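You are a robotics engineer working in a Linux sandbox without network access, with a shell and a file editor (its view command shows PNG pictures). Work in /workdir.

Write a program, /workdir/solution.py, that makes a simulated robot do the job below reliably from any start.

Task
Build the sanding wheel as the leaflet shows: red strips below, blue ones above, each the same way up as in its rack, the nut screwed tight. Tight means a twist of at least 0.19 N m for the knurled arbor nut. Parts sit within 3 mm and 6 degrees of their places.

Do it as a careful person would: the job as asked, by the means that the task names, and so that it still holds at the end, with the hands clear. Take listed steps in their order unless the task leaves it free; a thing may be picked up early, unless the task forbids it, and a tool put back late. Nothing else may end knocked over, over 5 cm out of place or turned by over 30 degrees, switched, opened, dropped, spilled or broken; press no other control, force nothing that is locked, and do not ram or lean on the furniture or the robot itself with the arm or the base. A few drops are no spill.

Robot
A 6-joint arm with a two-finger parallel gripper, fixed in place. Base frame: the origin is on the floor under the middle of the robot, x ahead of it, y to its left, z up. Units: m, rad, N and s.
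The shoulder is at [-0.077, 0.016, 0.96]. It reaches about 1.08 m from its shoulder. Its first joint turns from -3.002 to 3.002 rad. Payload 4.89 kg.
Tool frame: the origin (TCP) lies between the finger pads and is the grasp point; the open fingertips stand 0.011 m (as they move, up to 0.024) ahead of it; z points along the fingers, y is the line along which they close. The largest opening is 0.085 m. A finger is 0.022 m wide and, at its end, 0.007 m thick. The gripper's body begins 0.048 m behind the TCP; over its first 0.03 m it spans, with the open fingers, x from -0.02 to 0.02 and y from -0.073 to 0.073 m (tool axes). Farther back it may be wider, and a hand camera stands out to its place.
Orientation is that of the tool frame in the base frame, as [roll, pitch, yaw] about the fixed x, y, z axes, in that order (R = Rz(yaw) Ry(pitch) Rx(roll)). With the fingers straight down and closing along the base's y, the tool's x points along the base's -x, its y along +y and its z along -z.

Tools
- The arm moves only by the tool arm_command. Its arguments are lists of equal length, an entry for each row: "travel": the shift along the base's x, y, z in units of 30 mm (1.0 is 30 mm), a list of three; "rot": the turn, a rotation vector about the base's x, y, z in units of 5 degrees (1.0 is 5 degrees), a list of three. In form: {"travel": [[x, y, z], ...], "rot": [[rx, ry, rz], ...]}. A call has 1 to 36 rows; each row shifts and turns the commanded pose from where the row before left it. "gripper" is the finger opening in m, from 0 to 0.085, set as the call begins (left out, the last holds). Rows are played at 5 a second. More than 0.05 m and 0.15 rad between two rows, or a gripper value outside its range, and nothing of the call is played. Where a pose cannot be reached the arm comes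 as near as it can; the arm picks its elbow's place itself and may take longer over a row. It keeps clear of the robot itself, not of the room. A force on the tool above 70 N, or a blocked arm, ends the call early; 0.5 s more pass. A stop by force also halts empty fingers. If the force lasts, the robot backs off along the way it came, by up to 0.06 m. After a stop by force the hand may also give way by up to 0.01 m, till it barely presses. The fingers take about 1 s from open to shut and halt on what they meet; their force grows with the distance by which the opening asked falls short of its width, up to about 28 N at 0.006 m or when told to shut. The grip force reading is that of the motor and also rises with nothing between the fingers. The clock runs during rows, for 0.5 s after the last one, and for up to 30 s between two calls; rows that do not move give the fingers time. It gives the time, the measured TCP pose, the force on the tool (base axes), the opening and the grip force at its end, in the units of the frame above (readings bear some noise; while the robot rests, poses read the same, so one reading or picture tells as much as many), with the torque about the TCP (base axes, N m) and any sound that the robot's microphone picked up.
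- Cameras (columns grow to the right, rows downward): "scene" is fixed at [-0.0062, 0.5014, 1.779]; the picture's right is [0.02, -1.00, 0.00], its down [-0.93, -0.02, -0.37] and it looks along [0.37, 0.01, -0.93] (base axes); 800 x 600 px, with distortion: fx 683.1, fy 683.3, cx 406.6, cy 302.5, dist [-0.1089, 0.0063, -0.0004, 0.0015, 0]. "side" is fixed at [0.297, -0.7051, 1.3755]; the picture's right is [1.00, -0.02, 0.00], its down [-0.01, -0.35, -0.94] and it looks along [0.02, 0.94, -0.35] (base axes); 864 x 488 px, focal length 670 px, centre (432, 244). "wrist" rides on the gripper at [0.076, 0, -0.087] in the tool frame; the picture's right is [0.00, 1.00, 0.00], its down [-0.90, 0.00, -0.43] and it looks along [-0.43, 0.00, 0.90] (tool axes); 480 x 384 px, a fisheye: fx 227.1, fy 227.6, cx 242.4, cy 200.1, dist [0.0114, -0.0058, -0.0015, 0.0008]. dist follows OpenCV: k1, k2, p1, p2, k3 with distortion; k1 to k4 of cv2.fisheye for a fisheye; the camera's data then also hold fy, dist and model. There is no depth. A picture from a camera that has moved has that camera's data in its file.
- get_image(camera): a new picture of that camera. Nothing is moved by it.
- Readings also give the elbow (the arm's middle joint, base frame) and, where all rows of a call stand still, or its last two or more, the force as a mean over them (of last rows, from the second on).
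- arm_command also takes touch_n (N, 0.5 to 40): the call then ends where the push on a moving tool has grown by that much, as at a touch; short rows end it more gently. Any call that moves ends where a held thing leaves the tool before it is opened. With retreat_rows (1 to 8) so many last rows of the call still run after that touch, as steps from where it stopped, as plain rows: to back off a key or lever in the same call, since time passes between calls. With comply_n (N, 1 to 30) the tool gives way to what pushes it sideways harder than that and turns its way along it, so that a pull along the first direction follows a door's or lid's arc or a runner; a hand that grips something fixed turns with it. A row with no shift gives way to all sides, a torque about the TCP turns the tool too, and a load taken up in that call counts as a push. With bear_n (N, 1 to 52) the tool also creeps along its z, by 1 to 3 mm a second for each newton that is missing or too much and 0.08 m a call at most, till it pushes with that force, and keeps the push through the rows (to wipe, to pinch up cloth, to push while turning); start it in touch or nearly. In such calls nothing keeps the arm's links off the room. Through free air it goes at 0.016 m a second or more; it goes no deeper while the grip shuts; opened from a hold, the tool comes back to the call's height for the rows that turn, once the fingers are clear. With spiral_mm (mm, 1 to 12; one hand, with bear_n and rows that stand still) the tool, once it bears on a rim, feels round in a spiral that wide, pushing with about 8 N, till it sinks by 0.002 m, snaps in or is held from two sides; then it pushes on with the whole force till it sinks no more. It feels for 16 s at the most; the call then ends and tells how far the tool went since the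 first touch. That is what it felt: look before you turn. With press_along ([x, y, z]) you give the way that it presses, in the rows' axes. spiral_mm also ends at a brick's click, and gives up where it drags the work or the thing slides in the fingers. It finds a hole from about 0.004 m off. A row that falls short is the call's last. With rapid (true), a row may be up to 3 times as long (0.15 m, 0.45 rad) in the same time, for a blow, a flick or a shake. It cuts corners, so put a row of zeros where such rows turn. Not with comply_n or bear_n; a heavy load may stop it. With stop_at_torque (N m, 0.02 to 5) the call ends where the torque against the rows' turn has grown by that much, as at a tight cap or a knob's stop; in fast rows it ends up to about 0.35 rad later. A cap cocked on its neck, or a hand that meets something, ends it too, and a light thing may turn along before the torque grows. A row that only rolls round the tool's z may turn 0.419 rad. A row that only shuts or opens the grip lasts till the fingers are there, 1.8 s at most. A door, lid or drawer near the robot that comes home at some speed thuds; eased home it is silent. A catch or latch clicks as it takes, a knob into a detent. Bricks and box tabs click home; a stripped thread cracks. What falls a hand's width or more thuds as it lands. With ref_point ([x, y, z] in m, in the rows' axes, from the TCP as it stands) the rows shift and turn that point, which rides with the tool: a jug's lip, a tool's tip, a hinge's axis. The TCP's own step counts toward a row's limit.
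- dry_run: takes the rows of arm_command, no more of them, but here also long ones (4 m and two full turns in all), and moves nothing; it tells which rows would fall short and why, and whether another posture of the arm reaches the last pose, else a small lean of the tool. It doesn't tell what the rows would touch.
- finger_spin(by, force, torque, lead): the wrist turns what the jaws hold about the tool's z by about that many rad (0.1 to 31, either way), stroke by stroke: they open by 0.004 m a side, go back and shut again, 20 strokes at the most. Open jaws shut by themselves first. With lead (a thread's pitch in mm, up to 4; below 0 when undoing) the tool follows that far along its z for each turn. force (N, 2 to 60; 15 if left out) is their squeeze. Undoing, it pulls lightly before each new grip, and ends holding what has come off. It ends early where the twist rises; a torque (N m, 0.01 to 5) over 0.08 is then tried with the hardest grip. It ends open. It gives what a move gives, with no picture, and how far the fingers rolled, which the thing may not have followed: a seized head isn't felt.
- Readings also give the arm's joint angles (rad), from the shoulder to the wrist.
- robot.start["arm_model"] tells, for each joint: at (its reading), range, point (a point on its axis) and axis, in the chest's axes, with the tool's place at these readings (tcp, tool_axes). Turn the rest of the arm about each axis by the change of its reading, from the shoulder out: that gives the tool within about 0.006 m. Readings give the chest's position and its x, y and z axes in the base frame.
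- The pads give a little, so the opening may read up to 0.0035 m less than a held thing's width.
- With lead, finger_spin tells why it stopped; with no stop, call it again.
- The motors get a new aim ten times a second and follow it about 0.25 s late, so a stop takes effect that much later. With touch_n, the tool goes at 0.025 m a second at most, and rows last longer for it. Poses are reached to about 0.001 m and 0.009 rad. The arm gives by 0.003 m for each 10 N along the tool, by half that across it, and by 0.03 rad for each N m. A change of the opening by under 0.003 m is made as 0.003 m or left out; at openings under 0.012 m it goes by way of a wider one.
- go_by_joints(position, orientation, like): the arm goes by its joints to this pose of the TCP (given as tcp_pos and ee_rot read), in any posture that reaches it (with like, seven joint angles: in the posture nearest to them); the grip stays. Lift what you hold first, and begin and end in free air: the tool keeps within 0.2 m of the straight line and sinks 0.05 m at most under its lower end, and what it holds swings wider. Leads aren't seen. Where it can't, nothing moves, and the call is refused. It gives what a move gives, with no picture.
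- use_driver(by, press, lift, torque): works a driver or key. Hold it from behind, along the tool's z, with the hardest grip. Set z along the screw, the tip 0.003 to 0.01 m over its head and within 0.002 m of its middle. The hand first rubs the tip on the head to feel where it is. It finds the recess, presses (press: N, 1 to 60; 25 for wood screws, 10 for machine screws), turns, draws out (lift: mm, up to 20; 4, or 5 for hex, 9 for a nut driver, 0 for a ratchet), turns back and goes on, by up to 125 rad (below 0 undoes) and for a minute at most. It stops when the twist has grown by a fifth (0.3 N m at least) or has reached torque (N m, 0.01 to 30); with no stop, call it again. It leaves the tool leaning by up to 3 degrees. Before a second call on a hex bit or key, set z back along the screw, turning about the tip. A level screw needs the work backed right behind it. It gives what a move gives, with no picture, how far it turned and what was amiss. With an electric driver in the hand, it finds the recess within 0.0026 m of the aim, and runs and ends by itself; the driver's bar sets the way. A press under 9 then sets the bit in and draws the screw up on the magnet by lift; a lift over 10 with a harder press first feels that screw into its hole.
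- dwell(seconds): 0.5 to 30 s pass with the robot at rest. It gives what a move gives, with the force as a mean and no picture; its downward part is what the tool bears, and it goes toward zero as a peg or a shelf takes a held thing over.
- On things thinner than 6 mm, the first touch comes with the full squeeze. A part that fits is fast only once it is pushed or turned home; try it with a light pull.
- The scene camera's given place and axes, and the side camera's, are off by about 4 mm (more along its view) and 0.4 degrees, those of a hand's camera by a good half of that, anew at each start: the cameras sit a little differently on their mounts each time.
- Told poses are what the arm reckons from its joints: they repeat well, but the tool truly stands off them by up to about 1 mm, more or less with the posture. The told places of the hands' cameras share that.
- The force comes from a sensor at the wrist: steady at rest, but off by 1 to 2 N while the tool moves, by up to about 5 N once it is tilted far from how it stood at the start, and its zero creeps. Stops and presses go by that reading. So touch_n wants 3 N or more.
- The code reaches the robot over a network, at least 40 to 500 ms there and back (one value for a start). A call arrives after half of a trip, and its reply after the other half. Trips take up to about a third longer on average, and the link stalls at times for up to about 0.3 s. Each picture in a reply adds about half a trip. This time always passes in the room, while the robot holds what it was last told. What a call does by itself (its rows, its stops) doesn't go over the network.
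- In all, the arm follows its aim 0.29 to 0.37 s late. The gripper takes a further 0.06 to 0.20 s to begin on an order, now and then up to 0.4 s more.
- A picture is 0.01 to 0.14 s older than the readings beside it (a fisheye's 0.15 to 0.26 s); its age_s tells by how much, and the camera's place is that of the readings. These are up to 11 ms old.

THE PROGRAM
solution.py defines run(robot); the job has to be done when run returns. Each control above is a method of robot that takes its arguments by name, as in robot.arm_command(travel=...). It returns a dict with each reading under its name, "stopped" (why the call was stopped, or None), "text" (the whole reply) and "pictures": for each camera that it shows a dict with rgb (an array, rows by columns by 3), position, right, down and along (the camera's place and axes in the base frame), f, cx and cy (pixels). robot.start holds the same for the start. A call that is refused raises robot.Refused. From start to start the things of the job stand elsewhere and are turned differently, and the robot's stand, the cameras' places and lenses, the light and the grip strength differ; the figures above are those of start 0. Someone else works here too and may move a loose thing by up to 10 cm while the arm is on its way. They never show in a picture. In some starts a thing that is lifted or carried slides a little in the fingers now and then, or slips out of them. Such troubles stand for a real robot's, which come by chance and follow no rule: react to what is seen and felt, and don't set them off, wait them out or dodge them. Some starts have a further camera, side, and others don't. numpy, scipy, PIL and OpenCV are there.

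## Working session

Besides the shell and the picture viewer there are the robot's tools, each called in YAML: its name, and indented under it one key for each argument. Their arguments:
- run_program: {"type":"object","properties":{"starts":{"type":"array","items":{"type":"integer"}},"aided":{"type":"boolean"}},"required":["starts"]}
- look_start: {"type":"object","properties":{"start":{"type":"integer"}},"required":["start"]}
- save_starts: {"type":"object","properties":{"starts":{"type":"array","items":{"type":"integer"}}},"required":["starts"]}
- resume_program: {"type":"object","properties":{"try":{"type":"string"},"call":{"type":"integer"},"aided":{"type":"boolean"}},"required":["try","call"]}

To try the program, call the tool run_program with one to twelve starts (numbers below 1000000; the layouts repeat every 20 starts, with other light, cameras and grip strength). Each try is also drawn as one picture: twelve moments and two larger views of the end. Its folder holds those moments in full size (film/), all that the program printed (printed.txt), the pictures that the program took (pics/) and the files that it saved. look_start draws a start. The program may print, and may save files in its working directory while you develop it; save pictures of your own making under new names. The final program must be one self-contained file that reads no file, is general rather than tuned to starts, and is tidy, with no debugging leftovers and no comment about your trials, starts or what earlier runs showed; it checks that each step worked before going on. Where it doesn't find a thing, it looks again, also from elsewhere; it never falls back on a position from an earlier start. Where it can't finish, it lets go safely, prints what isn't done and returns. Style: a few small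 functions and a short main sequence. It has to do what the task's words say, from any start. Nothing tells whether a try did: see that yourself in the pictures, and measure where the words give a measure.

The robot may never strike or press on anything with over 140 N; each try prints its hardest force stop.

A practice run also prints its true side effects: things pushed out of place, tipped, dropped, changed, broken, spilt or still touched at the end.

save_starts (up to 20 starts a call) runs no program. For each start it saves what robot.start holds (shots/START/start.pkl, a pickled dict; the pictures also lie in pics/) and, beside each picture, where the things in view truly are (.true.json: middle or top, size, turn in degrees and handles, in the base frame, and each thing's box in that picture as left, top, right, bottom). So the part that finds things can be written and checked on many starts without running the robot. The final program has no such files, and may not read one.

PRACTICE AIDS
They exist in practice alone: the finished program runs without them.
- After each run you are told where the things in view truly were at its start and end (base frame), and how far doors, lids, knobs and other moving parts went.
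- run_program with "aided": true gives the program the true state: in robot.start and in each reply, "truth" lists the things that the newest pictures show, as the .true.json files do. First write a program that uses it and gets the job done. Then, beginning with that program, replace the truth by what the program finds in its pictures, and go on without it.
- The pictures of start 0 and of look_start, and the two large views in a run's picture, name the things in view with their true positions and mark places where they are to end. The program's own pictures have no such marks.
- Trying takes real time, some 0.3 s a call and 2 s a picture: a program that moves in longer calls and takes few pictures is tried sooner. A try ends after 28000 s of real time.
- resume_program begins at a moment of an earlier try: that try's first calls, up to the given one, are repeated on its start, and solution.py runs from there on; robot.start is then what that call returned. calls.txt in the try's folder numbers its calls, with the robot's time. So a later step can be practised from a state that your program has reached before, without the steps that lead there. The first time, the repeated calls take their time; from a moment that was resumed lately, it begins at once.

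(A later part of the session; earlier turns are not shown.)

```bash
cd /workdir && cat src/b_arm.py src/c_find.py src/d_room.py
```

```text
# ---------------------------------------------------------------- the arm

def fingertip(width):
    """How far the fingertips stand ahead of the TCP at this opening."""
    return 0.011 + 0.935 * (np.sqrt(0.0571 ** 2 - (width / 2 - 0.0049) ** 2) - 0.043)


def base_and_roll(T):
    """The angles of the arm's first and last joints at this tool pose."""
    x, y, _ = T[:3, 3] - 0.242 * T[:3, 2] - (0.06, 0, 0)
    base = np.arctan2(y, x) - np.arcsin(min(1, 0.134 / np.hypot(x, y)))
    link = np.cross(unit(base + np.pi / 2), T[:3, 2])
    return base, np.arctan2(np.cross(link, T[:3, 0]) @ T[:3, 2], link @ T[:3, 0])


def sweep(start, end):
    """Poses from start to end, turning the way round that the last joint allows."""
    rough = np.subtract(*np.subtract(base_and_roll(end), base_and_roll(start)))
    spin = rough + wrap(yaw_of(end) - yaw_of(start) - rough)
    lean = turn_between(inv(end) @ flat(0, 0, 0, spin) @ start, np.eye(4))
    offset = end[:3, 3] - start[:3, 3]
    count = int(max(np.linalg.norm(offset) / 0.04, np.hypot(spin, np.linalg.norm(lean)) / 0.13) + 1)
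    poses = [flat(0, 0, 0, s * spin) @ start @ pose(turn=s * lean) for s in np.linspace(0, 1, count + 1)]
    for k, T in enumerate(poses):
        T[:3, 3] = start[:3, 3] + offset * k / count
    return poses


def rows_along(poses):
    return np.array([np.r_[B[:3, 3] - A[:3, 3], turn_between(A, B)] for A, B in zip(poses, poses[1:])])


def as_arguments(rows):
    return {"travel": (rows[:, :3] / 0.03).tolist(), "rot": (rows[:, 3:] / (5 * DEG)).tolist()}


class Arm:
    STEP = np.repeat([MM, DEG / 2], 3)  # the arm takes its aim in these steps

    def __init__(self, robot):
        self.robot, self.reply = robot, robot.start
        tool = pose(self.reply["tcp_pos"])
        tool[:3, :3] = Rotation.from_matrix(np.transpose(self.reply["arm_model"]["tool_axes"])).as_matrix()
        self.mount = inv(tool) @ camera_pose(self.reply["pictures"]["wrist"])
        self.correction = np.eye(4)
        self.bias = np.zeros(3)  # how far from where they are seen the slots are felt to be
        self.held = None  # a thing with its pose in the tool frame

    @property
    def tool(self):
        T = pose(self.reply["tcp_pos"])
        T[:3, :3] = Rotation.from_euler("xyz", self.reply["ee_rot"]).as_matrix()
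        return T

    @property
    def carried(self):
        return self.tool @ self.held.pose

    @property
    def width(self):
        return self.reply["width"]

    def look(self, camera="wrist"):
        reply = self.robot.get_image(camera=camera)
        data = reply["pictures"][camera]
        picture = Picture(data, self.correction if camera == "wrist" else np.eye(4))
        picture.tool, picture.opening = camera_pose(data) @ inv(self.mount), self.width
        keep(self, picture, reply)  #dbg
        return picture

    def play(self, rows, rest=2, **options):
        """Plays rows of (shift, turn); tells whether they ran to their end."""
        rows = np.vstack([np.reshape(rows, (-1, 6)), np.zeros((rest, 6))])
        for first in range(0, len(rows), 36):
            self.reply = self.robot.arm_command(**as_arguments(rows[first:first + 36]), **options)
            trace(self)  #dbg
            if self.held and self.width < span(self.held.kind, self.held.pose) - 0.005:
                kind, self.held = self.held.kind, None
                raise Trouble(f"the {kind} part is not in the fingers")
            if self.held and "thud" in str(self.reply.get("heard")):
                raise Trouble("something has fallen")
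            if self.reply["stopped"] or "out of reach" in self.reply["text"]:
                return False
        return True

    def reaches(self, poses):
        rows = rows_along([poses[round(k)] for k in np.linspace(0, len(poses) - 1, min(len(poses), 37))])
        return "every row is in reach" in self.robot.dry_run(**as_arguments(rows))["text"]

    def move(self, change, step=0.03, **options):
        """Shifts and turns by whole steps, along a straight line."""
        change = np.round(change / self.STEP) * self.STEP
        count = int(max(np.linalg.norm(change[:3]) / step, np.linalg.norm(change[3:]) / 0.13) + 0.999) or 1
        return self.play([change / count] * count, **options)

    def go(self, target, **options):
        return self.move(rows_along([self.tool, target])[0], **options)

    def rise(self, height, **options):
        return self.move(np.r_[0, 0, height, 0, 0, 0], **options)

    def grip(self, width):
        self.play([], rest=3, gripper=width)


# ---------------------------------------------------------------- finding things on the table

class TopView:
    """A picture laid onto level planes, on a grid round the origin of a frame."""

    def __init__(self, picture, frame, half_x=0.45, half_y=0.3, step=2 * MM):
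        self.picture, self.frame, self.step = picture, frame, step
        x, y = np.meshgrid(np.arange(-half_x, half_x, step), np.arange(-half_y, half_y, step))
        self.points = apply(frame, np.stack([x, y, 0 * x], -1))

    def at(self, layer, z):
        self.points[..., 2] = z
        return self.picture.sample(layer, self.picture.project(self.points))[..., 0]

    def correlate(self, view, samples, yaw=0.0):
        """Sums the view under samples (x, y, weight), laid at each cell in turn."""
        cells = np.round(apply(flat(0, 0, 0, yaw), samples * [1, 1, 0])[:, :2] / self.step).astype(int)
        size = np.abs(cells).max()
        kernel = np.zeros((2 * size + 1,) * 2, np.float32)
        np.add.at(kernel, (cells[:, 1] + size, cells[:, 0] + size), samples[:, 2])
        return cv2.filter2D(view, -1, kernel, borderType=cv2.BORDER_REPLICATE)

    def peaks(self, scores, z, yaws, least, count):
        """The best (score, pose) in a stack of score maps, one map for each yaw."""
        score = scores.max(0)
        tops = np.argwhere((score == ndimage.maximum_filter(score, int(0.04 / self.step) | 1)) & (score > least))
        tops = sorted(map(tuple, tops), key=lambda cell: -score[cell])[:count]
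        return [(score[i, j], flat(*self.points[i, j, :2], z, yaw_of(self.frame) + yaws[np.argmax(scores[:, i, j])]))
                for i, j in tops]

    def match(self, layer, parts, yaws, least, count=1, limits=(None, None)):
        """Looks for a pattern of (height, samples) parts; its poses are given at the first height."""
        views = [self.at(layer, z) for z, _ in parts]
        views = [np.clip(np.where(np.isnan(view), 0, view - np.nanmedian(view)), *limits) for view in views]
        scores = np.array([sum(self.correlate(view, samples, yaw) for view, (_, samples) in zip(views, parts))
                           for yaw in yaws])
        return [T for _, T in self.peaks(scores, parts[0][0], yaws, least, count)]

    def circles(self, z, radius, count):
        """(score, pose) of the places round which the edges at this height best follow a circle."""
        gy, gx = np.nan_to_num(np.gradient(cv2.GaussianBlur(self.at("log", z), (0, 0), 0.6)))
        norm, t = gx * gx + gy * gy + 1.5 ** 2, np.linspace(0, 2 * np.pi, 96, endpoint=False)
        score = sum(self.correlate(field / norm, np.column_stack([radius * np.cos(t), radius * np.sin(t), wave / len(t)]))
                    for field, wave in ((gx * gx - gy * gy, np.cos(2 * t)), (2 * gx * gy, np.sin(2 * t))))
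        return self.peaks(score[None], z, [0], 0.5, count)


def patch(x0, x1, y0, y1, weight):
    """Samples over a rectangle (mm) whose weights add up to weight."""
    x, y = np.meshgrid(np.linspace(x0, x1, int(x1 - x0) // 2 + 1), np.linspace(y0, y1, int(y1 - y0) // 2 + 1))
    return np.column_stack([x.ravel() * MM, y.ravel() * MM, np.full(x.size, weight / x.size)])


def find_arbor(picture, frame):
    """The arbor's pose with y away from the robot, or None."""
    top = patch(-30, 30, -30, 30, 1)
    top = top[np.hypot(top[:, 0], top[:, 1]) > 27 * MM]
    top[:, 2] = 0.7 / len(top)
    lugs = [patch(40, 52, -10, 10, 0.15), patch(-52, -40, -10, 10, 0.15)]
    gaps = [patch(x, x + 10, y, y + 12, -0.125) for x in (-52, 42) for y in (-30, 18)]
    pattern = [(TABLE + 0.042, top), (TABLE + 0.007, np.vstack(lugs + gaps)), (COLLAR, patch(-14, 14, -14, 14, -0.5))]
    guesses = TopView(picture, frame).match("yellow", pattern, np.arange(-90, 90, 10) * DEG, least=5, count=3)
    guesses = [flat(*T[:2, 3], TABLE, yaw_of(T)) for T in guesses]
    arbor, seen = best_of([picture], arbor_outline, guesses, (4, 4, 0, 0, 0, 6))
    return arbor if seen > 0.6 else None


def find_rack(pictures, arbor, colour):
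    """The poses of the six strips that stand in a row, from the picture that shows them most from above."""
    offsets, top = (np.arange(6) - 2.5) * RACK_PITCH, RACK_FLOOR + HEIGHT[colour]
    comb = np.vstack([patch(0, 18, y - 3, y + 3, 1 / 6) for y in offsets / MM]
                     + [patch(20, 34, y - 1, y + 3, -1 / 12) for y in offsets / MM]
                     + [patch(1, 17, y + 15, y + 23, -1 / 5) for y in offsets[:5] / MM])
    found = [(apart(rack, picture.camera), rack) for picture in pictures for rack in
             TopView(picture, arbor).match(colour, [(top, comb)], np.arange(44, 137, 1.5) * DEG, 12, limits=(0, 60))]
    return [min(found, key=lambda entry: entry[0])[1] @ flat(0, y, 0) for y in offsets] if found else []


def leaflet_outline(eye):
    """The leaflet's frame lies in the middle of its foot, y toward its back."""
    x, (y, z) = LEAFLET_WIDTH / 2 / MM, unit(LEAFLET_SLOPE)[:2] * LEAFLET_LENGTH / MM
    return [("log", np.vstack([line((-x, 0, 2), (x, 0, 2), 40), line((-x, 0, 2), (-x, y, z), 30),
                               line((x, 0, 2), (x, y, z), 30)]))]


def find_leaflet(picture, arbor):
    x = LEAFLET_WIDTH / 2 / MM
    pattern = [(TABLE, np.vstack([patch(-x, x, 2, 10, 1), patch(-x, x, -10, -2, -1)]))]
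    for rise in (10, 40, 70, 100):
        y = rise / np.tan(LEAFLET_SLOPE)
        sides = [patch(s * (x + d) - 4, s * (x + d) + 4, y - 4, y + 4, -np.sign(d) / 8) for s in (-1, 1) for d in (-6, 6)]
        pattern.append((TABLE + rise * MM, np.vstack(sides)))
    guesses = TopView(picture, arbor, step=3 * MM).match("log", pattern, np.arange(-24, 25, 2) * DEG, least=10,
                                                         limits=(-10, 40))
    leaflet, seen = best_of([picture], leaflet_outline, guesses, (8, 8, 0, 0, 0, 2), (4, 3, 2))
    return leaflet if seen > 0.4 else None


def find_tray(picture, arbor):
    """The least and greatest x and y, in the arbor's frame, of each wide red thing."""
    view = TopView(picture, arbor, half_x=0.6, step=4 * MM)
    blobs, count = ndimage.label(ndimage.binary_opening(view.at("red", TABLE + 0.02) > 40, iterations=8))
    areas = [apply(inv(arbor), view.points[blobs == k + 1]) for k in range(count)]
    return [np.column_stack([area.min(0) - 0.012, area.max(0) + 0.012])[:2].ravel() for area in areas]


def find_rings(picture, frame, half_x, half_y):
    """Discs, hubs and nuts that lie on the table, as (score, thing)."""
    view, found = TopView(picture, frame, half_x, half_y), []
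    for kind, radius in RADIUS.items():
        for roundness, T in view.circles(TABLE + HEIGHT[kind], radius, 8):
            shade = (np.median(on_circles(picture, "log", T, [0.5 * radius, 0.85 * radius]))
                     - np.median(on_circles(picture, "log", T, [radius + 0.012])))
            if (shade > -12) == (kind == "disc"):
                T, seen, _ = fit([picture], silhouette(kind), T, (4, 4, 0, 0, 0, 0), (5, 3, 1.5))
                found.append((roundness + seen, Thing(kind, T)))
    return [(score, thing) for score, thing in found if score > 1]


def refit(view, thing):
    """The exact pose of a thing that lies about where it is thought to, or None."""
    kind, T = thing.kind, thing.pose
    if not thing.upright:
        T, seen, _ = match([view], kind, [T], (2, 2, 0, 0, 0, 2))
    elif kind in RADIUS:
        T = match([view], kind, [T], (4, 4, 0, 0, 0, 0))[0]
        guesses = [G @ flat(0, 0, 0, yaw * DEG) for G in (thing.pose, T) for yaw in range(0, 60 if kind == "hub" else 1, 15)]
        T, seen = best_of(view[:1], OUTLINE[kind], guesses, (5, 5, 0, 0, 0, 8 * (kind == "hub")), (7, 4, 2.5, 1.5))
        seen *= kind != "nut" or white_mark(view[0], T) >= 0
    else:
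        T, seen, _ = match([view], kind, [T], (5, 5, 0, 0, 0, 0))
        T = fit(view[:1], OUTLINE[kind], T, (2, 2, 0, 0, 0, 1), (3, 2, 1.5))[0]
    note("refit", kind, seen, inv(thing.pose) @ T)  #dbg
    return T if seen > 0.45 else None


# ---------------------------------------------------------------- room for the hand
# A solid is a list of planes that close it in from the sides and from above.

TABLE_TOP = np.array([[0, 0, 1, -TABLE]])


def block(T, x0, x1, y0, y1, top):
    return np.array([[-1, 0, 0, x0], [1, 0, 0, -x1], [0, -1, 0, y0], [0, 1, 0, -y1], [0, 0, 1, T[2, 3] - top]]) @ inv(T)


def post(T, radius, top):
    sides = [np.r_[unit(a), -unit(a) @ T[:3, 3] - radius] for a in np.arange(16) * np.pi / 8]
    return np.vstack(sides + [[0, 0, 1, -top]])


def grown(solids, margin):
    return [solid - (0, 0, 0, margin) for solid in solids]


@functools.cache
def hand_points(width):
    """Points on the hand, in the tool frame; each row of the table is a level z, an x range and a y range."""
    tip, half = fingertip(width) / MM, width / 2 / MM
    widest = 61 + 0.3 * half
    shapes = [[(tip, -11, 11, half, half + 7), (tip - 5, -11, 11, half, half + 7),
               (tip - 7, -11, 11, half, half + 14), (tip - 26, -11, 11, half, half + 16),
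               (tip - 38, -14, 14, half, half + 31), (-66, -16, 16, 0, widest), (-92, -16, 16, 0, widest)],
              [(tip - 38, -20, 20, half, half + 12), (-48, -20, 20, 0, 28), (-84, -20, 20, 0, 42)],
              [(-81, -62, 99, 0, 17), (-120, -62, 99, 0, 17)]]
    points = [tuple(point) for z in range(-84, -180, -12) for point in arc(38.5, z, 24)[:, :3] / MM]
    for shape in map(np.array, shapes):
        for z in np.union1d(shape[:, 0], np.arange(shape[-1, 0], shape[0, 0], 8)):
            x0, x1, y0, y1 = (np.interp(-z, -shape[:, 0], column) for column in shape.T[1:])
            points += [(x, side * y, z) for x in np.linspace(x0, x1, int(x1 - x0) // 16 + 2)
                       for y in np.linspace(y0, y1, int(y1 - y0) // 15 + 2) for side in (-1, 1)]
    return np.unique(points, axis=0) * MM


def gap(points, solids):
    return np.min([(points @ solid[:, :3].T + solid[:, 3]).max(1) for solid in solids], axis=0)


def first_hit(eye, rays, solids):
    """How many times its length each ray goes from the eye before it meets a solid, up to 2."""
    nearest = np.full(rays.shape[:-1], 2, np.float32)
    for solid in solids:
        slopes = np.tensordot(np.float32(solid[:, :3]), np.float32(rays), (1, -1))
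        crossings = (-np.float32(solid @ np.r_[eye, 1]) / (slopes.T + 1e-9)).T
        enters, leaves = np.where(slopes < 0, crossings, 0).max(0), np.where(slopes < 0, 2, crossings).min(0)
        nearest = np.where(enters < leaves, np.minimum(enters, nearest), nearest)
    return nearest


def clearance(T, hand, solids):
    """The least gap between the solids and the hand or the wrist at the tool pose T."""
    wrist, axis = T[:3, 3] - 0.242 * T[:3, 2], unit(base_and_roll(T)[0] + np.pi / 2)
    link = np.cross(axis, T[:3, 2])
    link /= np.linalg.norm(link)
    joints = wrist + np.array([-0.02 * link, 0.05 * T[:3, 2], 0.1 * link, 0.1 * link - 0.127 * axis])
    return min(gap(apply(T, hand), solids).min(), gap(joints, solids).min() - 0.06)


def solid_of(thing, closed=False):
    """The solid of a thing with all that is under it, unless it is to be closed from below."""
    sides = np.array([unit(yaw_of(thing.pose) + k * np.pi / 8) for k in range(16)] + [(0, 0, 1)] + [(0, 0, -1)] * closed)
    return np.column_stack([sides, -(points_of(thing) @ sides.T).max(0)])


def span(kind, T):
    """The width between the fingers of a thing with the pose T in the tool frame."""
    return 2 * RADIUS[kind] if kind in RADIUS else np.abs(T[1, :3]) @ size_of(kind)


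def hand_round(kind, T):
    """The points of the hand when it is open round such a thing."""
    return hand_points(round(span(kind, T) + SLACK, 3))


def rating(T, hand, solids):
    """How good a tool pose is; above zero, the hand is clear and the last joint within its range."""
    roll = abs(base_and_roll(T)[1])
    return min(clearance(T, hand, solids) - 0.002, 0.012) * (1 - 0.1 * roll) if roll < 171 * DEG else -1


def grasp_pose(thing, heading, tilt):
    """A strip is taken with the camera over its head, a ring from any side."""
    if thing.kind not in RADIUS:
        return thing.pose @ downward((0.0235, 0, -0.006), np.pi, tilt * DEG) @ pose((0, 0, -0.013))
    depth = {"disc": 0.0068, "hub": 0.016, "nut": 0.0155}[thing.kind]
    tips = thing.pose[:3, 3] - (0, 0, depth - (PAD_PLACE[tilt] + 0.011) * np.sin(tilt * DEG))
    return downward(tips, heading, tilt * DEG) @ pose((-PAD_PLACE[tilt], 0, -fingertip(2 * RADIUS[thing.kind])))


def grasps(thing, solids, tilts):
    """The clear tool poses for taking an upright thing, the best first."""
    ways = itertools.product(np.arange(0, 360 if thing.kind in RADIUS else 1, 4) * DEG, tilts)
    poses = [grasp_pose(thing, *way) for way in ways]
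    hand = hand_round(thing.kind, inv(poses[0]) @ thing.pose)
    solids = [solid for solid in solids if gap(thing.pose[None, :3, 3], [solid])[0] < 0.35]
    ratings = [rating(T, hand, solids) for T in poses]
    return [poses[k] for k in np.argsort(ratings)[::-1] if ratings[k] > 0]


def above(level, T, kind, held):
    """Whether the hand at T, shut on the thing or open round it, keeps above a level and points down enough."""
    hand = np.vstack([hand_round(kind, held), hand_points(round(span(kind, held), 3))])
    return T[2, 2] < -0.45 and apply(T, hand)[:, 2].min() > level


def ways_down(kind, held):
    """How a thing held so can be put on the table without the hand touching it."""
    spin = flat(0, 0, 0, -np.arctan2(held[1, 1], held[1, 0]) * (kind in RADIUS))
    return [rest @ spin for rest in rests(kind) if above(0.0006, rest @ spin @ inv(held), kind, held)]


def uprightness(kind, T):
    return abs(T[2, 2]) if kind in REVERSIBLE else T[2, 2]


def rough_grasps(thing, solids):
    """The clear tool poses for taking a fallen thing; first those that let it be put down most nearly upright."""
    kind, found = thing.kind, []
    cells = np.array(list(itertools.product(*[np.linspace(-0.5, 0.5, 9)] * 3))) * (kind not in RADIUS, kind not in RADIUS, 1)
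    core = apply(middle_of(kind), np.unique(cells, axis=0) * size_of(kind))
    axes = [unit(k * np.pi / 6) for k in range(12)] if kind in RADIUS else np.vstack([np.eye(3), -np.eye(3)])
    for axis in [axis for axis in np.array(axes) @ thing.pose[:3, :3].T if abs(axis[2]) < 0.6]:
        frame = downward(thing.middle, np.arctan2(axis[1], axis[0]) + np.pi / 2) @ pose(turn=(-np.arcsin(axis[2]), 0, 0))
        tip = fingertip(span(kind, inv(frame) @ thing.pose))
        for tilt, x, z in itertools.product(range(-45, 61, 15), range(-21, 22, 7), np.arange(-7, 13, 1.5)):
            T = frame @ pose((x * MM, 0, -z * MM), (0, tilt * DEG, 0)) @ pose((0, 0, 0.005 - tip))
            held = inv(T) @ thing.pose
            points = apply(held, core)
            bite = np.minimum(0.011 - np.abs(points[:, 0]), tip - points[:, 2]).max()
            for rest in ways_down(kind, held)[:1] if bite > 0.003 and above(TABLE + 0.001, T, kind, held) else []:
                room, lean = rating(T, hand_round(kind, held), solids) + 0.002, max(T[2, 2], (rest @ inv(held))[2, 2])
                ease = min(room, 0.005) + min(bite, 0.006) - 0.004 * lean - 1e-4 * abs(x)
                found += [(uprightness(kind, rest) + ease, T)] * int(room > 0)
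    return [T for _, T in sorted(found, key=lambda entry: -entry[0])]


def is_handy(thing, solids):
    """Whether a thing can be taken for the wheel or, if it has fallen, be turned nearer to upright."""
    kind = thing.kind
    if thing.upright:
        return bool(grasps(thing, solids, [TILT[kind]]))
    rests_after = [ways_down(kind, inv(T) @ thing.pose)[0] for T in rough_grasps(thing, grown(solids, 0.004))[:1]]
    return any(uprightness(kind, rest) > uprightness(kind, thing.pose) + 0.5 for rest in rests_after)


def routes(start, end, hand, solids, detour):
    """Ways that go up or down, across as low as is clear, and to the end; some turn the hand at the detour's place."""
    solids = solids + [TABLE_TOP]
    least = min(0.012, *(clearance(at_height(T, 1.3), hand, solids) - 0.002 for T in (start, end)))
    for turn_at, lowest in itertools.product(([], [end], [start]), (max, min)):
        stops = [start] + [pose(detour - T[:3, 3]) @ T for T in turn_at] + [end]
        for z in np.arange(lowest(start[2, 3], end[2, 3]), 1.16, 0.012):
            level = [at_height(T, z) for T in stops]
            across = [T for A, B in zip(level, level[1:]) for T in sweep(A, B)]
            if all(clearance(T, hand, solids) > least for T in across):
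                yield sweep(start, level[0]), across + sweep(level[-1], end)
                break
```

```bash
cd /workdir && cat src/e_bench.py
```

```text
# ---------------------------------------------------------------- the work place

def wheel_places(arbor, racks):
    """Where the parts go, in the leaflet's order; the slots far from a rack are filled first, those at the back last."""
    places, z = [], COLLAR - TABLE
    for kind in ("disc", "hub", "red", "disc", "hub", "blue", "disc", "nut"):
        if kind in RADIUS:
            z += HEIGHT[kind]
            places.append(Thing(kind, arbor @ flat(0, 0, z)))
        else:
            slots = [arbor @ flat(0, 0, z - HEIGHT["hub"] + HEIGHT[kind], k * np.pi / 3) @ flat(SLOT, 0, 0) for k in range(6)]
            slots.sort(key=lambda T: ((inv(arbor) @ T)[1, 3] > 0.01, -apart(T, racks[kind][2])))
            places += [Thing(kind, T) for T in slots]
    return places


class Bench:
    """What is known of the work place: what stands fast, what lies loose and what is on the wheel."""

    def __init__(self, arbor):
        self.arbor, self.places, self.built, self.loose = arbor, [], 0, []
        self.pictures, self.pictured, self.table, self.beyond = [], [], None, []
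        self.doubt = None  # where a thing could not be taken
        self.fixed = [block(arbor, -0.032, 0.032, -0.032, 0.032, TABLE + 0.042),
                      block(arbor, -0.054, 0.054, -0.012, 0.012, TABLE + 0.012),
                      post(arbor, 0.023, COLLAR), post(arbor, 0.0093, HEX_TOP + 0.004), post(arbor, 0.006, STUD_TOP)]

    def solids(self, without=None, built=None):
        things = self.places[:self.built if built is None else built] + self.loose
        return self.fixed + self.beyond + [solid_of(thing) for thing in things if thing is not without]

    def over_support(self, points):
        """How far each point is from the nearest thing on which a part can lie."""
        return gap(points, [TABLE_TOP] + self.fixed + [solid_of(t) for t in self.places[:self.built] + self.loose])

    def missing(self, kind):
        return sum(place.kind == kind for place in self.places[self.built:]) - sum(t.kind == kind for t in self.loose)

    def read_layout(self):
        """Takes the racks, the leaflet and the tray from the pictures; tells whether they were found."""
        racks = {colour: find_rack(self.pictures, self.arbor, colour) for colour in STRIP_LENGTH}
        leaflet = next((T for T in (find_leaflet(p, self.arbor) for p in self.pictures) if T is not None), None)
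        if leaflet is None or not all(racks.values()):
            return False
        self.places = wheel_places(self.arbor, racks)
        for colour, strips in racks.items():
            self.loose += [Thing(colour, T) for T in strips]
            middle = strips[2] @ flat(STRIP_LENGTH[colour] / 2, RACK_PITCH / 2, 0)
            self.fixed.append(block(middle, -0.036, 0.036, -0.116, 0.116, TABLE + 0.015))
        half, top = LEAFLET_WIDTH / 2 + 0.003, TABLE + LEAFLET_LENGTH * np.sin(LEAFLET_SLOPE)
        face = np.array([0, -np.sin(LEAFLET_SLOPE), np.cos(LEAFLET_SLOPE), -0.003]) @ inv(leaflet)
        back = (inv(self.arbor) @ leaflet)[1, 3] + 0.2
        self.beyond = [np.vstack([block(leaflet, -half, half, -0.003, 1, top), face]), block(self.arbor, -2, 2, back, 1, 2)]
        self.beyond += [block(self.arbor, *area, TABLE + 0.03) for area in find_tray(self.pictures[0], self.arbor)]
        self.beyond += [block(self.arbor, x0, x1, -TABLE_FRONT, 1, TABLE + height) for x0, x1, height in OTHER_JOBS]
        colours = [self.table_colour(picture) for picture in self.pictures]
        dimmest = min(colours, key=np.sum)
        self.table = dimmest / dimmest[1] * min(colours[0][1], GLARE)
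        return True

    def table_colour(self, picture):
        return np.median(on_circles(picture, "rgb", self.arbor @ flat(0, -0.1, 0), [0.04, 0.06, 0.08]), axis=(0, 1))

    def in_sight(self, eye, point):
        solids = self.fixed + self.beyond + [solid_of(place, True) for place in self.places[:self.built]]
        return first_hit(eye, (point - eye)[None], solids)[0] > 1

    def find_fitted(self, pictures, place):
        """The pose of a part that is at this place of the wheel, right down or higher up, or None."""
        kind, views = place.kind, [self.view(picture, place.kind) for picture in pictures]
        guesses = [raised(place.pose, z) for z in np.arange(0, STUD_TOP + HEIGHT[kind] - place.pose[2, 3], 0.005)]
        if kind in RADIUS:
            guesses = [T @ flat(0, 0, 0, yaw * DEG) for T in guesses for yaw in range(0, 60 if kind == "hub" else 1, 20)]
            T, seen = best_of(pictures, OUTLINE[kind], guesses, (1, 1, 4, 0, 0, 8 * (kind == "hub")))
            likeness = match(views, kind, [T], np.zeros(6), rounds=1)[1]
            seen = (seen + 0.2 * max(likeness, 0)) * (likeness > -0.15)
            note("on arbor", kind, seen, likeness, inv(place.pose) @ T)  #dbg
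        else:
            T, seen, _ = match(views, kind, guesses[:7], (1, 1, 2, 0, 0, 2))
            note("in slot", seen, inv(place.pose) @ T)  #dbg
        return T if seen > 0.5 and T[2, 3] > place.pose[2, 3] - 0.008 and apart(T, place.pose) < 0.005 else None

    def is_gone(self, place):
        """Whether the pictures show that a strip is no longer in its slot."""
        views = [self.view(picture, place.kind, without=place) for picture in self.pictures]
        note("still in", match(views, place.kind, [place.pose], (1, 1, 1, 0, 0, 2), rounds=3)[1])  #dbg
        return match(views, place.kind, [place.pose], (1, 1, 1, 0, 0, 2), rounds=3)[1] < -0.45

    def recount(self):
        """Makes the slots of the topmost hub that have lost their strips the next to be filled."""
        strips = itertools.takewhile(lambda place: place.kind not in RADIUS, self.places[:self.built][::-1])
        for place in list(filter(self.is_gone, strips)):
            self.places.remove(place)
            self.built -= 1
            self.places.insert(self.built, place)

    def read_rings(self):
        """Lists anew the discs, hubs and the nut that lie flat, each from the picture that shows it best."""
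        self.loose, found = [thing for thing in self.loose if thing.kind not in RADIUS and thing.upright], []
        for picture in self.pictures:
            x = np.clip(apply(inv(self.arbor), picture.camera[:3, 3])[0], -0.2, 0.2)
            found += [(score, thing) for score, thing in find_rings(picture, self.arbor @ flat(x, 0, 0), 0.2, 0.3)
                      if self.in_sight(picture.camera[:3, 3], at_height(thing.pose, TABLE + 0.005)[:3, 3])]
        if self.doubt is not None and any(apart(thing.pose, self.doubt) < 0.008 for _, thing in found):
            found = [(score, thing) for score, thing in found if apart(thing.pose, self.doubt) > 0.05]
        for score, thing in sorted(found, key=lambda entry: -entry[0]):
            if self.missing(thing.kind) and all(apart(thing.pose, ring.pose) > RADIUS[thing.kind] + RADIUS[ring.kind] - 0.008
                                                for ring in self.loose if ring.kind in RADIUS):
                self.loose.append(thing)
                note("ring", thing.kind, score, inv(self.arbor) @ thing.pose)  #dbg

    def view(self, picture, kind, without=None):
        """A picture with its evidence for such a part and how far the sight is free; not at all where the like of it is."""
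        eye, rays = picture.camera[:3, 3], picture.rays()
        things = [thing for thing in self.places[:-1][:self.built] + self.loose if thing is not without]
        alike = [thing for thing in things if thing.kind == kind or {thing.kind, kind} == {"hub", "nut"}]
        free = first_hit(eye, rays, [TABLE_TOP] + self.fixed + [solid_of(t, True) for t in things if t not in alike])
        free *= free < first_hit(eye, rays, self.beyond + [solid_of(thing, True) for thing in alike])
        free *= apply(inv(self.arbor), eye + free[..., None] * rays)[..., 1] > -TABLE_FRONT
        hand = hand_points(round(picture.opening, 3))
        for side in (-1, 1):
            pixels = picture.project(apply(picture.tool, hand[(side * hand[:, 1] > 0) & (hand[:, 2] > -0.045)]))
            cv2.fillConvexPoly(free, cv2.convexHull(np.int32(pixels[pixels[:, 0] > -999] / 2)), 0)
        free = ndimage.minimum_filter(free.repeat(2, 0).repeat(2, 1), 3)
        return picture, np.dstack([evidence(picture, kind, self.table), free])

    def clues(self, kind):
        """Points, on or near something that bears, where the pictures agree on what looks like such a part."""
        grid = np.mgrid[OTHER_JOBS[0][1]:OTHER_JOBS[1][0]:0.006, -TABLE_FRONT:0.3:0.006, 0.005:0.2:0.01].reshape(3, -1).T
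        points = apply(self.arbor, grid)
        points, votes, voters = points[self.over_support(points) < 0.028], 0, 1
        for picture, maps in (self.view(picture, kind) for picture in self.pictures):
            blobs = ndimage.gaussian_filter(np.maximum(maps[..., 1], 0) * (maps[..., 2] > 0), RADIUS.get(kind, 0.012) / 0.004)
            blob, free = (ndimage.map_coordinates(m, picture.project(points).T[::-1], order=1) for m in (blobs, maps[..., 2]))
            seen = np.linalg.norm(points - picture.camera[:3, 3], axis=1) < free + 0.004
            votes, voters = votes + blob * seen, voters + seen
        votes = votes / voters
        for _ in range(4):
            best = np.argmax(votes)
            note("clue", kind, votes[best], apply(inv(self.arbor), points[best]) / MM)  #dbg
            if votes[best] > 0.06:
                yield points[best]
            votes = votes * (np.linalg.norm(points - points[best], axis=1) > 0.045)

    def is_bare(self, T):
        """Whether the nearest picture showed nothing round T but the table and parts that are known."""
        picture = min(self.pictures, key=lambda picture: apart(picture.camera, T))
        eye, points = picture.camera[:3, 3], circles(T, np.arange(0.005, 0.052, 0.005))
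        ratios = np.nan_to_num(picture.sample("rgb", picture.project(points))) / self.table_colour(picture)
        ratios[first_hit(eye, points - eye, grown(map(solid_of, self.pictured), 0.008)) < 1] = 1
        ratios = ndimage.uniform_filter(ratios, (2, 3, 1))
        return np.abs(ratios - 1).max() < 0.3 and np.ptp(ratios, axis=2).max() < 0.12

    def spare_spots(self, near):
        """Free spots on the table, away from the wheel; the roomiest and nearest first."""
        solids, found = self.solids(built=len(self.places)), []
        for x, y in itertools.product(np.arange(-0.3, 0.31, 0.02), np.arange(-0.17, 0.07, 0.02)):
            T = self.arbor @ flat(x, y, 0, np.pi / 2)
            room = gap(T[None, :3, 3], solids)[0]
            if room > 0.04 and np.hypot(x, y) > 0.14 and np.hypot(*T[:2, 3]) > 0.43:
                found.append((min(room, 0.065) - 0.05 * apart(T, near), T))
        return (T for _, T in sorted(found, key=lambda entry: -entry[0]) if self.is_bare(T))
```

```bash
cd /workdir && cat src/f_moves.py; cat dev.py build.sh
```

```text
# ---------------------------------------------------------------- looking round

FIRST_VIEWS = [(0, 0.05, 0.36), (-0.2, 0.05, 0.36), (0.2, 0.05, 0.36)]  # in the arbor's frame
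MORE_VIEWS = [(0.27, 0.12, 0.36), (0.08, 0.14, 0.36), (-0.1, 0.14, 0.36), (-0.3, 0.12, 0.36),
              (-0.2, -0.06, 0.3), (0.12, -0.06, 0.3)]


def travel(arm, bench, target, **options):
    """Goes to the target on a clear way; tells whether there was one."""
    hand = hand_points(round(max(arm.width, options.get("gripper", 0)), 3))
    if arm.held:
        hand = np.vstack([hand, points_of(arm.held)])
    for first, rest in routes(arm.tool, target, hand, bench.solids(), (bench.arbor @ flat(0, -0.05, 0))[:3, 3]):
        if arm.reaches(first + rest):
            if not (arm.play(rows_along(first), rest=0) and arm.play(rows_along(rest), **options)):
                raise Trouble("the arm was stopped on its way")
            return True
    note("no way", inv(bench.arbor) @ target)  #dbg
    return False


def overview(frame, x=0.0, y=0.05, z=0.36):
    return frame @ downward((x, y, z), -np.pi / 2)


def locate_arbor(arm):
    """Finds the arbor with the scene camera, or else with the wrist camera from several places."""
    scene = Picture(arm.robot.start["pictures"]["scene"])
    eye, sight = scene.camera[:3, 3], scene.camera[:3, 2]
    aim = eye + sight * (TABLE - eye[2]) / sight[2]
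    frame = flat(*aim, np.arctan2(aim[1], aim[0]) - np.pi / 2)
    guess = find_arbor(scene, frame)
    frame = frame if guess is None else guess
    for x, y in ((0, 0.05), (0.15, 0), (-0.15, 0)):
        arm.play(rows_along(sweep(arm.tool, overview(frame, x, y))), gripper=0.085)
        arbor = find_arbor(arm.look(), frame)
        if arbor is not None:
            return arbor
    raise Trouble("the arbor was not found")


def measure_arbor(arm, arbor):
    """Views from all round give both the arbor's exact place and how the wrist camera sits on its mount."""
    pictures = []
    for heading, height in ((-90, 0.29), (30, 0.205), (-30, 0.205), (-90, 0.205), (-150, 0.205), (-210, 0.205)):
        if not arm.play(rows_along(sweep(arm.tool, arbor @ downward((0, 0, height), heading * DEG)))):
            raise Trouble("the arm could not go round the arbor")
        pictures.append(arm.look())
    arm.rise(0.1)
    arbor, seen, arm.correction = fit(pictures, arbor_outline, arbor, (5, 5, 0, 0, 0, 3), (8, 5, 3, 2, 1.5, 1.5),
                                      (2, 2, 4, 0.3, 0.3, 0.3))
    note("arbor", seen, arbor, arm.correction)  #dbg
    if seen < 0.6:
        raise Trouble("the arbor could not be measured")
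    return arbor


def look_from(arm, bench, spots):
    """Pictures from the spots; those that are out of reach are drawn toward the robot."""
    return [arm.look() for x, y, z in spots if any(
        travel(arm, bench, overview(bench.arbor, x, y - back, z), gripper=0.085) for back in (0, 0.04, 0.08, 0.14))]


def examine(arm, bench, kind, point):
    """Looks at a point from near by and from several sides, and lists the part if it lies there or sits on the wheel."""
    (x, y, z), spots = apply(inv(bench.arbor), point), []
    for dx, dy in ((-0.095, 0.05), (0, -0.03), (0.095, 0.05), (0, 0.1)):
        spots += [spot for spot in ((x + dx, y + dy, z + rise) for rise in (0.09, 0.13, 0.17, 0.21))
                  if rating(overview(bench.arbor, *spot), hand_points(0.085), bench.solids()) > 0.009][:1]
    pictures, place = look_from(arm, bench, spots), bench.places[bench.built]
    if not pictures:
        return
    T = bench.find_fitted(pictures, place) if place.kind == kind and np.hypot(x, y) < 0.07 else None
    thing = how_it_lies([bench.view(p, kind) for p in pictures], kind, point) if T is None else Thing(kind, T)
    if T is not None and T[2, 3] < place.pose[2, 3] + SEATED[kind]:
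        bench.built += 1
    elif thing and bench.over_support(np.vstack([points_of(thing), thing.middle])).min() < 0.012:
        bench.loose.append(thing)


def survey(arm, bench):
    """Looks the bench over from three places; for what is missing then, from more and from near by."""
    bench.pictures = []
    for spots in (FIRST_VIEWS, MORE_VIEWS):
        bench.pictures += look_from(arm, bench, spots)
        if bench.pictures and (bench.places or bench.read_layout()):
            bench.read_rings()
            bench.recount()
            if not any(map(bench.missing, HEIGHT)):
                return
    if not (bench.places and bench.pictures):
        raise Trouble("the racks or the leaflet were not found")
    for kind in filter(bench.missing, HEIGHT):
        for point in [*bench.clues(kind), bench.places[bench.built].middle]:
            if bench.missing(kind):
                examine(arm, bench, kind, point)


# ---------------------------------------------------------------- taking and putting down

def take(arm, bench, thing, ways):
    """Grips a loose thing in one of the given ways; tells whether it could be reached."""
    kind = thing.kind
    for grasp in ways[:48:3]:
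        if travel(arm, bench, raised(grasp, 0.04), gripper=span(kind, inv(grasp) @ thing.pose) + SLACK):
            break
    else:
        return False
    note("take", kind, inv(bench.arbor) @ thing.pose, inv(bench.arbor) @ grasp, rating(grasp, hand_round(kind, inv(grasp) @ thing.pose), bench.solids(thing)))  #dbg
    picture = arm.look()
    bench.loose.remove(thing)
    bench.doubt = thing.pose
    found = refit(bench.view(picture, kind), thing)
    if found is None:
        raise Trouble(f"the {kind} part is not where it was")
    grasp = (pose(found[:3, 3] - thing.pose[:3, 3]) if kind in RADIUS else found @ inv(thing.pose)) @ grasp
    arm.go(raised(grasp, 0.04))
    if not arm.go(grasp, step=0.005, touch_n=8):
        raise Trouble(f"the fingers met something beside the {kind} part")
    arm.grip(0)
    arm.held = Thing(kind, inv(grasp) @ found)
    if abs(arm.width - span(kind, arm.held.pose) + 0.001) > 0.004:
        let_go(arm)
        raise Trouble(f"the fingers did not shut on the {kind} part")
    bench.doubt = None
    return True


def lift(arm, bench):
    """Lifts the held thing a little and, if it is under the wheel, draws it out."""
    arm.rise(0.02, step=0.01)
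    thing, wheel = Thing(arm.held.kind, arm.carried), [solid_of(place) for place in bench.places[:bench.built]]
    way = unit(np.arctan2(*(thing.middle - bench.arbor[:3, 3])[1::-1]))
    if wheel and thing.middle[2] < COLLAR and gap(points_of(thing), wheel).min() < 0.005:
        out = next(d for d in itertools.count(0, 0.005) if gap(points_of(thing) + d * way, wheel).min() > 0.005)
        note("draw out", out)  #dbg
        arm.rise(np.clip(COLLAR - points_of(thing)[:, 2].max(), 0, 0.025), step=0.01)
        arm.move(np.r_[out * way, 0, 0, 0], step=0.01)


def see_grip(arm, picture, sliding):
    """Sees how the thing lies between the fingers: across them, or how far down it has slid since."""
    kind, T = arm.held.kind, picture.tool @ arm.held.pose
    spread = ((0.2, 0.2, 3) if sliding else (1.5, 1.5, 0.3)) + (0, 0, 4 * (kind == "hub"))
    if sliding:
        T, seen = best_of([picture], OUTLINE[kind], [raised(T, -z * MM) for z in (0, 4, 8, 12)], spread)
    else:
        T, seen, _ = fit([picture], OUTLINE[kind], T, spread, (9, 4, 2.5, 1.5))
    if kind not in RADIUS:
        T, seen, _ = fit([picture], strip_outline(kind, "linear"), T, spread, (1.5, 1.5))
    note("held", kind, seen, inv(arm.held.pose) @ inv(picture.tool) @ T)  #dbg
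    if seen > 0.4:
        arm.held.pose = inv(picture.tool) @ T


def by_room(arm, place, count, solids):
    """The place in each of count turns, with the room that the hand has there; the roomiest first."""
    middle, hand = (place @ middle_of(arm.held.kind))[:3, 3], hand_round(arm.held.kind, arm.held.pose)
    turned = [flat(*middle, 2 * np.pi * k / count) @ pose(-middle) @ place for k in range(count)]
    return sorted(((rating(T @ inv(arm.held.pose), hand, solids), T) for T in turned), key=lambda entry: -entry[0])


def lower(arm, target, force, step=0.005):
    """Lowers the held thing toward its target till it bears; tells how far above the target it ends."""
    arm.rise(target[2, 3] - arm.carried[2, 3] - 0.003, step=step, touch_n=force)
    note("lower", arm.held.kind, inv(target) @ arm.carried)  #dbg
    return arm.carried[2, 3] - target[2, 3]


def let_go(arm, rise=0.03):
    arm.held = None
    arm.grip(min(arm.width + SLACK, 0.085))
    arm.rise(rise, step=0.015)


def put_aside(arm, bench):
    """Puts the held thing on a free spot of the table, as nearly upright as the hand allows."""
    kind, solids = arm.held.kind, bench.solids(built=len(bench.places))
    spots = list(itertools.islice(bench.spare_spots(arm.tool), 20))
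    for rest, choosy, spot in itertools.product(ways_down(kind, arm.held.pose) or rests(kind)[:1], (True, False), spots):
        for T in [T for room, T in by_room(arm, spot @ rest, 24, solids)[:12:2] if room > 0]:
            place = settled(kind, T)
            if (not choosy or is_handy(place, solids)) and travel(arm, bench, raised(T, 0.02) @ inv(arm.held.pose)):
                note("put", kind, inv(bench.arbor) @ T, choosy)  #dbg
                height = lower(arm, T, 5, step=0.004)
                let_go(arm)
                if height > 0.008:
                    raise Trouble(f"the {kind} part did not come down as it should")
                return bench.loose.append(place)
    raise Trouble("there is no free spot on the table")


def move_aside(arm, bench, thing):
    """Moves a thing to a free spot; tells whether it could be reached."""
    solids = bench.solids(thing)
    if not take(arm, bench, thing, thing.upright and grasps(thing, solids, PAD_PLACE) or rough_grasps(thing, solids)):
        return False
    lift(arm, bench)
    put_aside(arm, bench)
    return True


def fetch(arm, bench, kind):
    """Takes the part of this kind that is nearest to the arbor, having moved what has fallen or would be shut in."""
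    unmoved = list(bench.loose)
    for _ in range(10):
        things = sorted(bench.loose, key=lambda thing: (not thing.upright, apart(thing.pose, bench.arbor)))
        wanted = next((thing for thing in things if thing.kind == kind), None)
        if wanted is None:
            raise Trouble(f"no {kind} part was found")
        wheel = bench.fixed + bench.beyond + [solid_of(place) for place in bench.places[:bench.built + 1]]
        shut_in = [thing for thing in things if thing is not wanted and apart(thing.pose, bench.arbor) < 0.16
                   and thing.upright and not grasps(thing, wheel, [0, TILT[thing.kind]])]
        if any(move_aside(arm, bench, thing) for thing in [t for t in things if not t.upright] + shut_in):
            continue
        if wanted.upright and take(arm, bench, wanted, grasps(wanted, bench.solids(wanted), [TILT[kind]])):
            see_grip(arm, arm.look(), sliding=False)
            return lift(arm, bench)
        near = [thing for thing in things if thing in unmoved and apart(thing.pose, wanted.pose) < 0.11]
        if not any(move_aside(arm, bench, thing) for thing in sorted(near, key=lambda t: apart(t.pose, wanted.pose))):
            break
    bench.doubt = wanted.pose
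    raise Trouble(f"the {kind} part cannot be reached")


# ---------------------------------------------------------------- building

def slide_on(arm, bench, place):
    """Puts a disc, a hub or the nut onto the arbor, feeling round for the way down if it bears too soon."""
    kind, hover = place.kind, STUD_TOP + 0.004 + HEIGHT[place.kind] - place.pose[2, 3]
    turns = by_room(arm, place.pose, 6 if kind == "hub" else 24, bench.solids())
    note("rooms", [round(1e3 * room) for room, _ in turns])  #dbg
    for target in [T for k, (room, T) in enumerate(turns) if k < 4 or room > 0]:
        if travel(arm, bench, raised(target, hover + 0.008) @ inv(arm.held.pose)):
            break
    else:
        raise Trouble(f"there is no way to the {kind} part's place")
    see_grip(arm, arm.look(), sliding=True)
    arm.go(raised(target, hover) @ inv(arm.held.pose))
    if lower(arm, target, 8, step=0.003 if kind == "nut" else 0.005) > SEATED[kind]:
        arm.play([], bear_n=8, spiral_mm=2, press_along=[0, 0, -1])
        note("spiral", inv(target) @ arm.carried)  #dbg
    felt = arm.carried[2, 3] - target[2, 3]
    if felt > hover - 0.012:
        raise Trouble(f"the {kind} part did not go over the stud")
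    let_go(arm)
    T = bench.find_fitted([arm.look()], place)
    if (felt if T is None else T[2, 3] - place.pose[2, 3]) > SEATED[kind]:
        raise Trouble(f"the {kind} part did not go down")


def see_hub(picture, hub):
    guesses = [hub.pose @ flat(0, 0, 0, yaw * DEG) for yaw in range(-4, 5, 2)]
    T, seen = best_of([picture], hub_outline, guesses, (1, 1, 0, 0, 0, 4))
    note("hub", seen, inv(hub.pose) @ T)  #dbg
    return T if seen > 0.35 else hub.pose


def enter_slot(arm, bench, hub, place):
    """Lowers the strip into its slot, feeling round if it lands on the rim; tells whether it went right down."""
    hover = HEIGHT["hub"] + 0.003
    if not travel(arm, bench, place.pose @ flat(0.045, 0, hover + 0.005) @ inv(arm.held.pose)):
        raise Trouble("there is no way to the slot")
    picture = arm.look()
    see_grip(arm, picture, sliding=True)
    target = see_hub(picture, hub) @ inv(hub.pose) @ place.pose
    arm.go(raised(target, hover) @ pose(arm.bias) @ inv(arm.held.pose))
    note("aim", inv(target) @ arm.carried)  #dbg
    if not arm.rise(-0.008, step=0.0015, touch_n=6) or lower(arm, target, 8) > SEATED[place.kind]:
        arm.play([], bear_n=7, spiral_mm=2.5)
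        note("spiral", inv(target) @ arm.carried)  #dbg
    x, y, z = (inv(target) @ arm.carried)[:3, 3]
    if z > SEATED[place.kind] or np.hypot(x, y) > 0.005:
        arm.rise(hover + 0.002 - z, step=0.005)
        return False
    arm.bias += 0.3 * ((x, y, 0) - arm.bias)
    arm.rise(0.001)
    return True


def insert(arm, bench, place):
    """Puts a strip into its slot and turns the hub by it to the middle of its play."""
    hub = next(thing for thing in bench.places[bench.built::-1] if thing.kind == "hub")
    if not any(enter_slot(arm, bench, hub, place) for _ in range(2)):
        raise Trouble(f"a {place.kind} strip did not go into its slot")
    for _ in range(3):
        angle = yaw_of(inv(hub.pose) @ see_hub(arm.look(), hub))
        if abs(angle) < 1.8 * DEG:
            break
        arm.go(hub.pose @ flat(0, 0, 0, -0.8 * angle) @ inv(hub.pose) @ arm.tool)
    let_go(arm, 0.04)
    arm.move(np.r_[0.045 * place.pose[:3, 0], 0, 0, 0])
    if bench.find_fitted([arm.look()], place) is None:
        raise Trouble(f"a {place.kind} strip is not in its slot")


def tighten(arm, bench):
    """Spins the nut down till the twist rises; it then has to sit on the top disc."""
    place, tight = bench.places[-1], False
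    ways = grasps(place, bench.solids(place), [0])
    if not any(travel(arm, bench, raised(T, 0.035), gripper=2 * RADIUS["nut"] + SLACK) for T in ways[:12:3]):
        raise Trouble("there is no way to the nut")
    for _ in range(8):
        nut = bench.find_fitted([arm.look()], place)
        if nut is None:
            bench.built -= 1
            raise Trouble("the nut is not on the stud")
        if tight:
            break
        arm.go(grasp_pose(Thing("nut", at_height(place.pose, max(nut[2, 3], place.pose[2, 3]))), yaw_of(arm.tool), 0),
               step=0.005, touch_n=8)
        arm.reply = arm.robot.finger_spin(by=31, lead=PITCH, torque=TIGHT)
        note("spin", arm.reply["stopped"], arm.reply["fingers rolled"], inv(place.pose) @ arm.tool)  #dbg
        tight = "torque asked for" in str(arm.reply["stopped"])
        let_go(arm, 0.02)
    if not tight or nut[2, 3] > place.pose[2, 3] + 0.003:
        raise Trouble("the nut does not come tight on the top disc")


def free_hand(arm, bench):
    """Lifts the hand clear and puts what it holds on a free spot."""
    arm.rise(0.04 * (arm.tool[2, 3] < STUD_TOP + 0.05), step=0.01)
    if arm.held:
        put_aside(arm, bench)


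def build(arm, bench):
    """Fits the parts in their order; after a mishap it puts down what it holds and looks the bench over again."""
    mishaps = collections.Counter()
    while True:
        try:
            free_hand(arm, bench)
            survey(arm, bench)
            bench.doubt, bench.pictured = None, list(bench.loose)
            for place in bench.places[bench.built:]:
                note("STEP", bench.built, place.kind)  #dbg
                fetch(arm, bench, place.kind)
                (slide_on if place.kind in RADIUS else insert)(arm, bench, place)
                bench.built += 1
            return tighten(arm, bench)
        except (Trouble, arm.robot.Refused) as trouble:
            print(f"Looking again, because {trouble}.")
            mishaps[bench.built] += 1
            if mishaps[bench.built] > 7:
                raise


def inspect(arm, bench):
    bench.pictures = look_from(arm, bench, FIRST_VIEWS[::-1])
    if bench.pictures and any(bench.is_gone(place) for place in bench.places if place.kind not in RADIUS):
        raise Trouble("a strip has come out of the wheel")


def stand_clear(arm, bench):
    """Puts down what is still held, if need be right under the hand, and lifts the hand away."""
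    with contextlib.suppress(Trouble, arm.robot.Refused):
        free_hand(arm, bench)
    with contextlib.suppress(Trouble, arm.robot.Refused):
        if arm.held:
            lower(arm, at_height(arm.carried, TABLE), 5)
            let_go(arm)
        travel(arm, bench, overview(bench.arbor), gripper=0.085)


def run(robot):
    arm, bench = Arm(robot), None
    try:
        bench = Bench(measure_arbor(arm, locate_arbor(arm)))
        build(arm, bench)
        inspect(arm, bench)
        print("The wheel is built and the nut is tight.")
    except (Trouble, robot.Refused) as trouble:
        left = ", ".join(place.kind for place in bench.places[bench.built:]) if bench and bench.places else "all"
        print(f"The wheel is not finished, because {trouble}. Parts not yet put on: {left or 'none'}.")
    if bench:
        stand_clear(arm, bench)


# ---- dev
import pickle, os, builtins, warnings; warnings.simplefilter("ignore")
_B=[]
_init=Bench.__init__
def _binit(self,*a): _init(self,*a); _B.append(self)
Bench.__init__=_binit
_F=open('notes.txt','w'); _N=[0,0.0]; _P=open('log.pkl','wb')
def _fmt(v):
    if isinstance(v,np.ndarray) and v.shape==(4,4):
        return '[%.1f %.1f %.1f | %.1f %.1f %.1f]'%(*(v[:3,3]/MM),*Rotation.from_matrix(v[:3,:3]).as_euler('xyz',degrees=True))
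    if isinstance(v,np.ndarray): return str(np.round(v,2).tolist())
    if isinstance(v,(float,np.floating)): return '%.3f'%v
    return str(v)
def note(*a):
    s='%5.0f p%d '%(_N[1],_N[0])+' '.join(map(_fmt,a)); _F.write(s+'\n'); _F.flush()
    if a[0].isupper() and a[0]!='STEP': builtins.print(s)
def print(*a): note('say' if a[0].startswith('Looking') else 'SAY',a[0].replace('Looking again, because','')[:90])
def keep(arm,picture,reply):
    _N[0]+=1; pickle.dump((_N[0],{k:v for k,v in picture.data.items() if k!='rgb'},cv2.imencode('.png',picture.data['rgb'])[1],picture.camera,picture.tool,arm.held and (arm.held.kind,arm.held.pose),reply.get('truth'),arm.width,_B and (_B[0].built,[(t.kind,t.pose) for t in _B[0].loose])),_P); _P.flush()
def trace(arm):
    r=arm.reply; _N[1]=r['t']
    extra=[k[:40]+':'+str(r[k])[:100] for k in r if k not in KNOWN and not k.startswith('stopped')]
    if r['stopped'] or extra: note('  reply',(r['stopped'] or '')[:90],extra,'F',r['ft_force'],'w',r['width'])
KNOWN={'stopped', 'text', 't', 'tcp_pos', 'ee_rot', 'ft_force', 'mean force', 'moment', 'width', 'finger_force', 'joint angles', 'elbow', "joints allow a turn about the tool's z of", 'chest position', 'chest axes', 'truth', 'pictures'}
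#!/bin/bash
cd /workdir
if [ "$1" = final ]; then cat src/[a-z]_*.py | grep -v '#dbg' > solution.py; else cat src/[a-z]_*.py dev.py > solution.py; fi
python3 -m py_compile solution.py && wc -l solution.py
```

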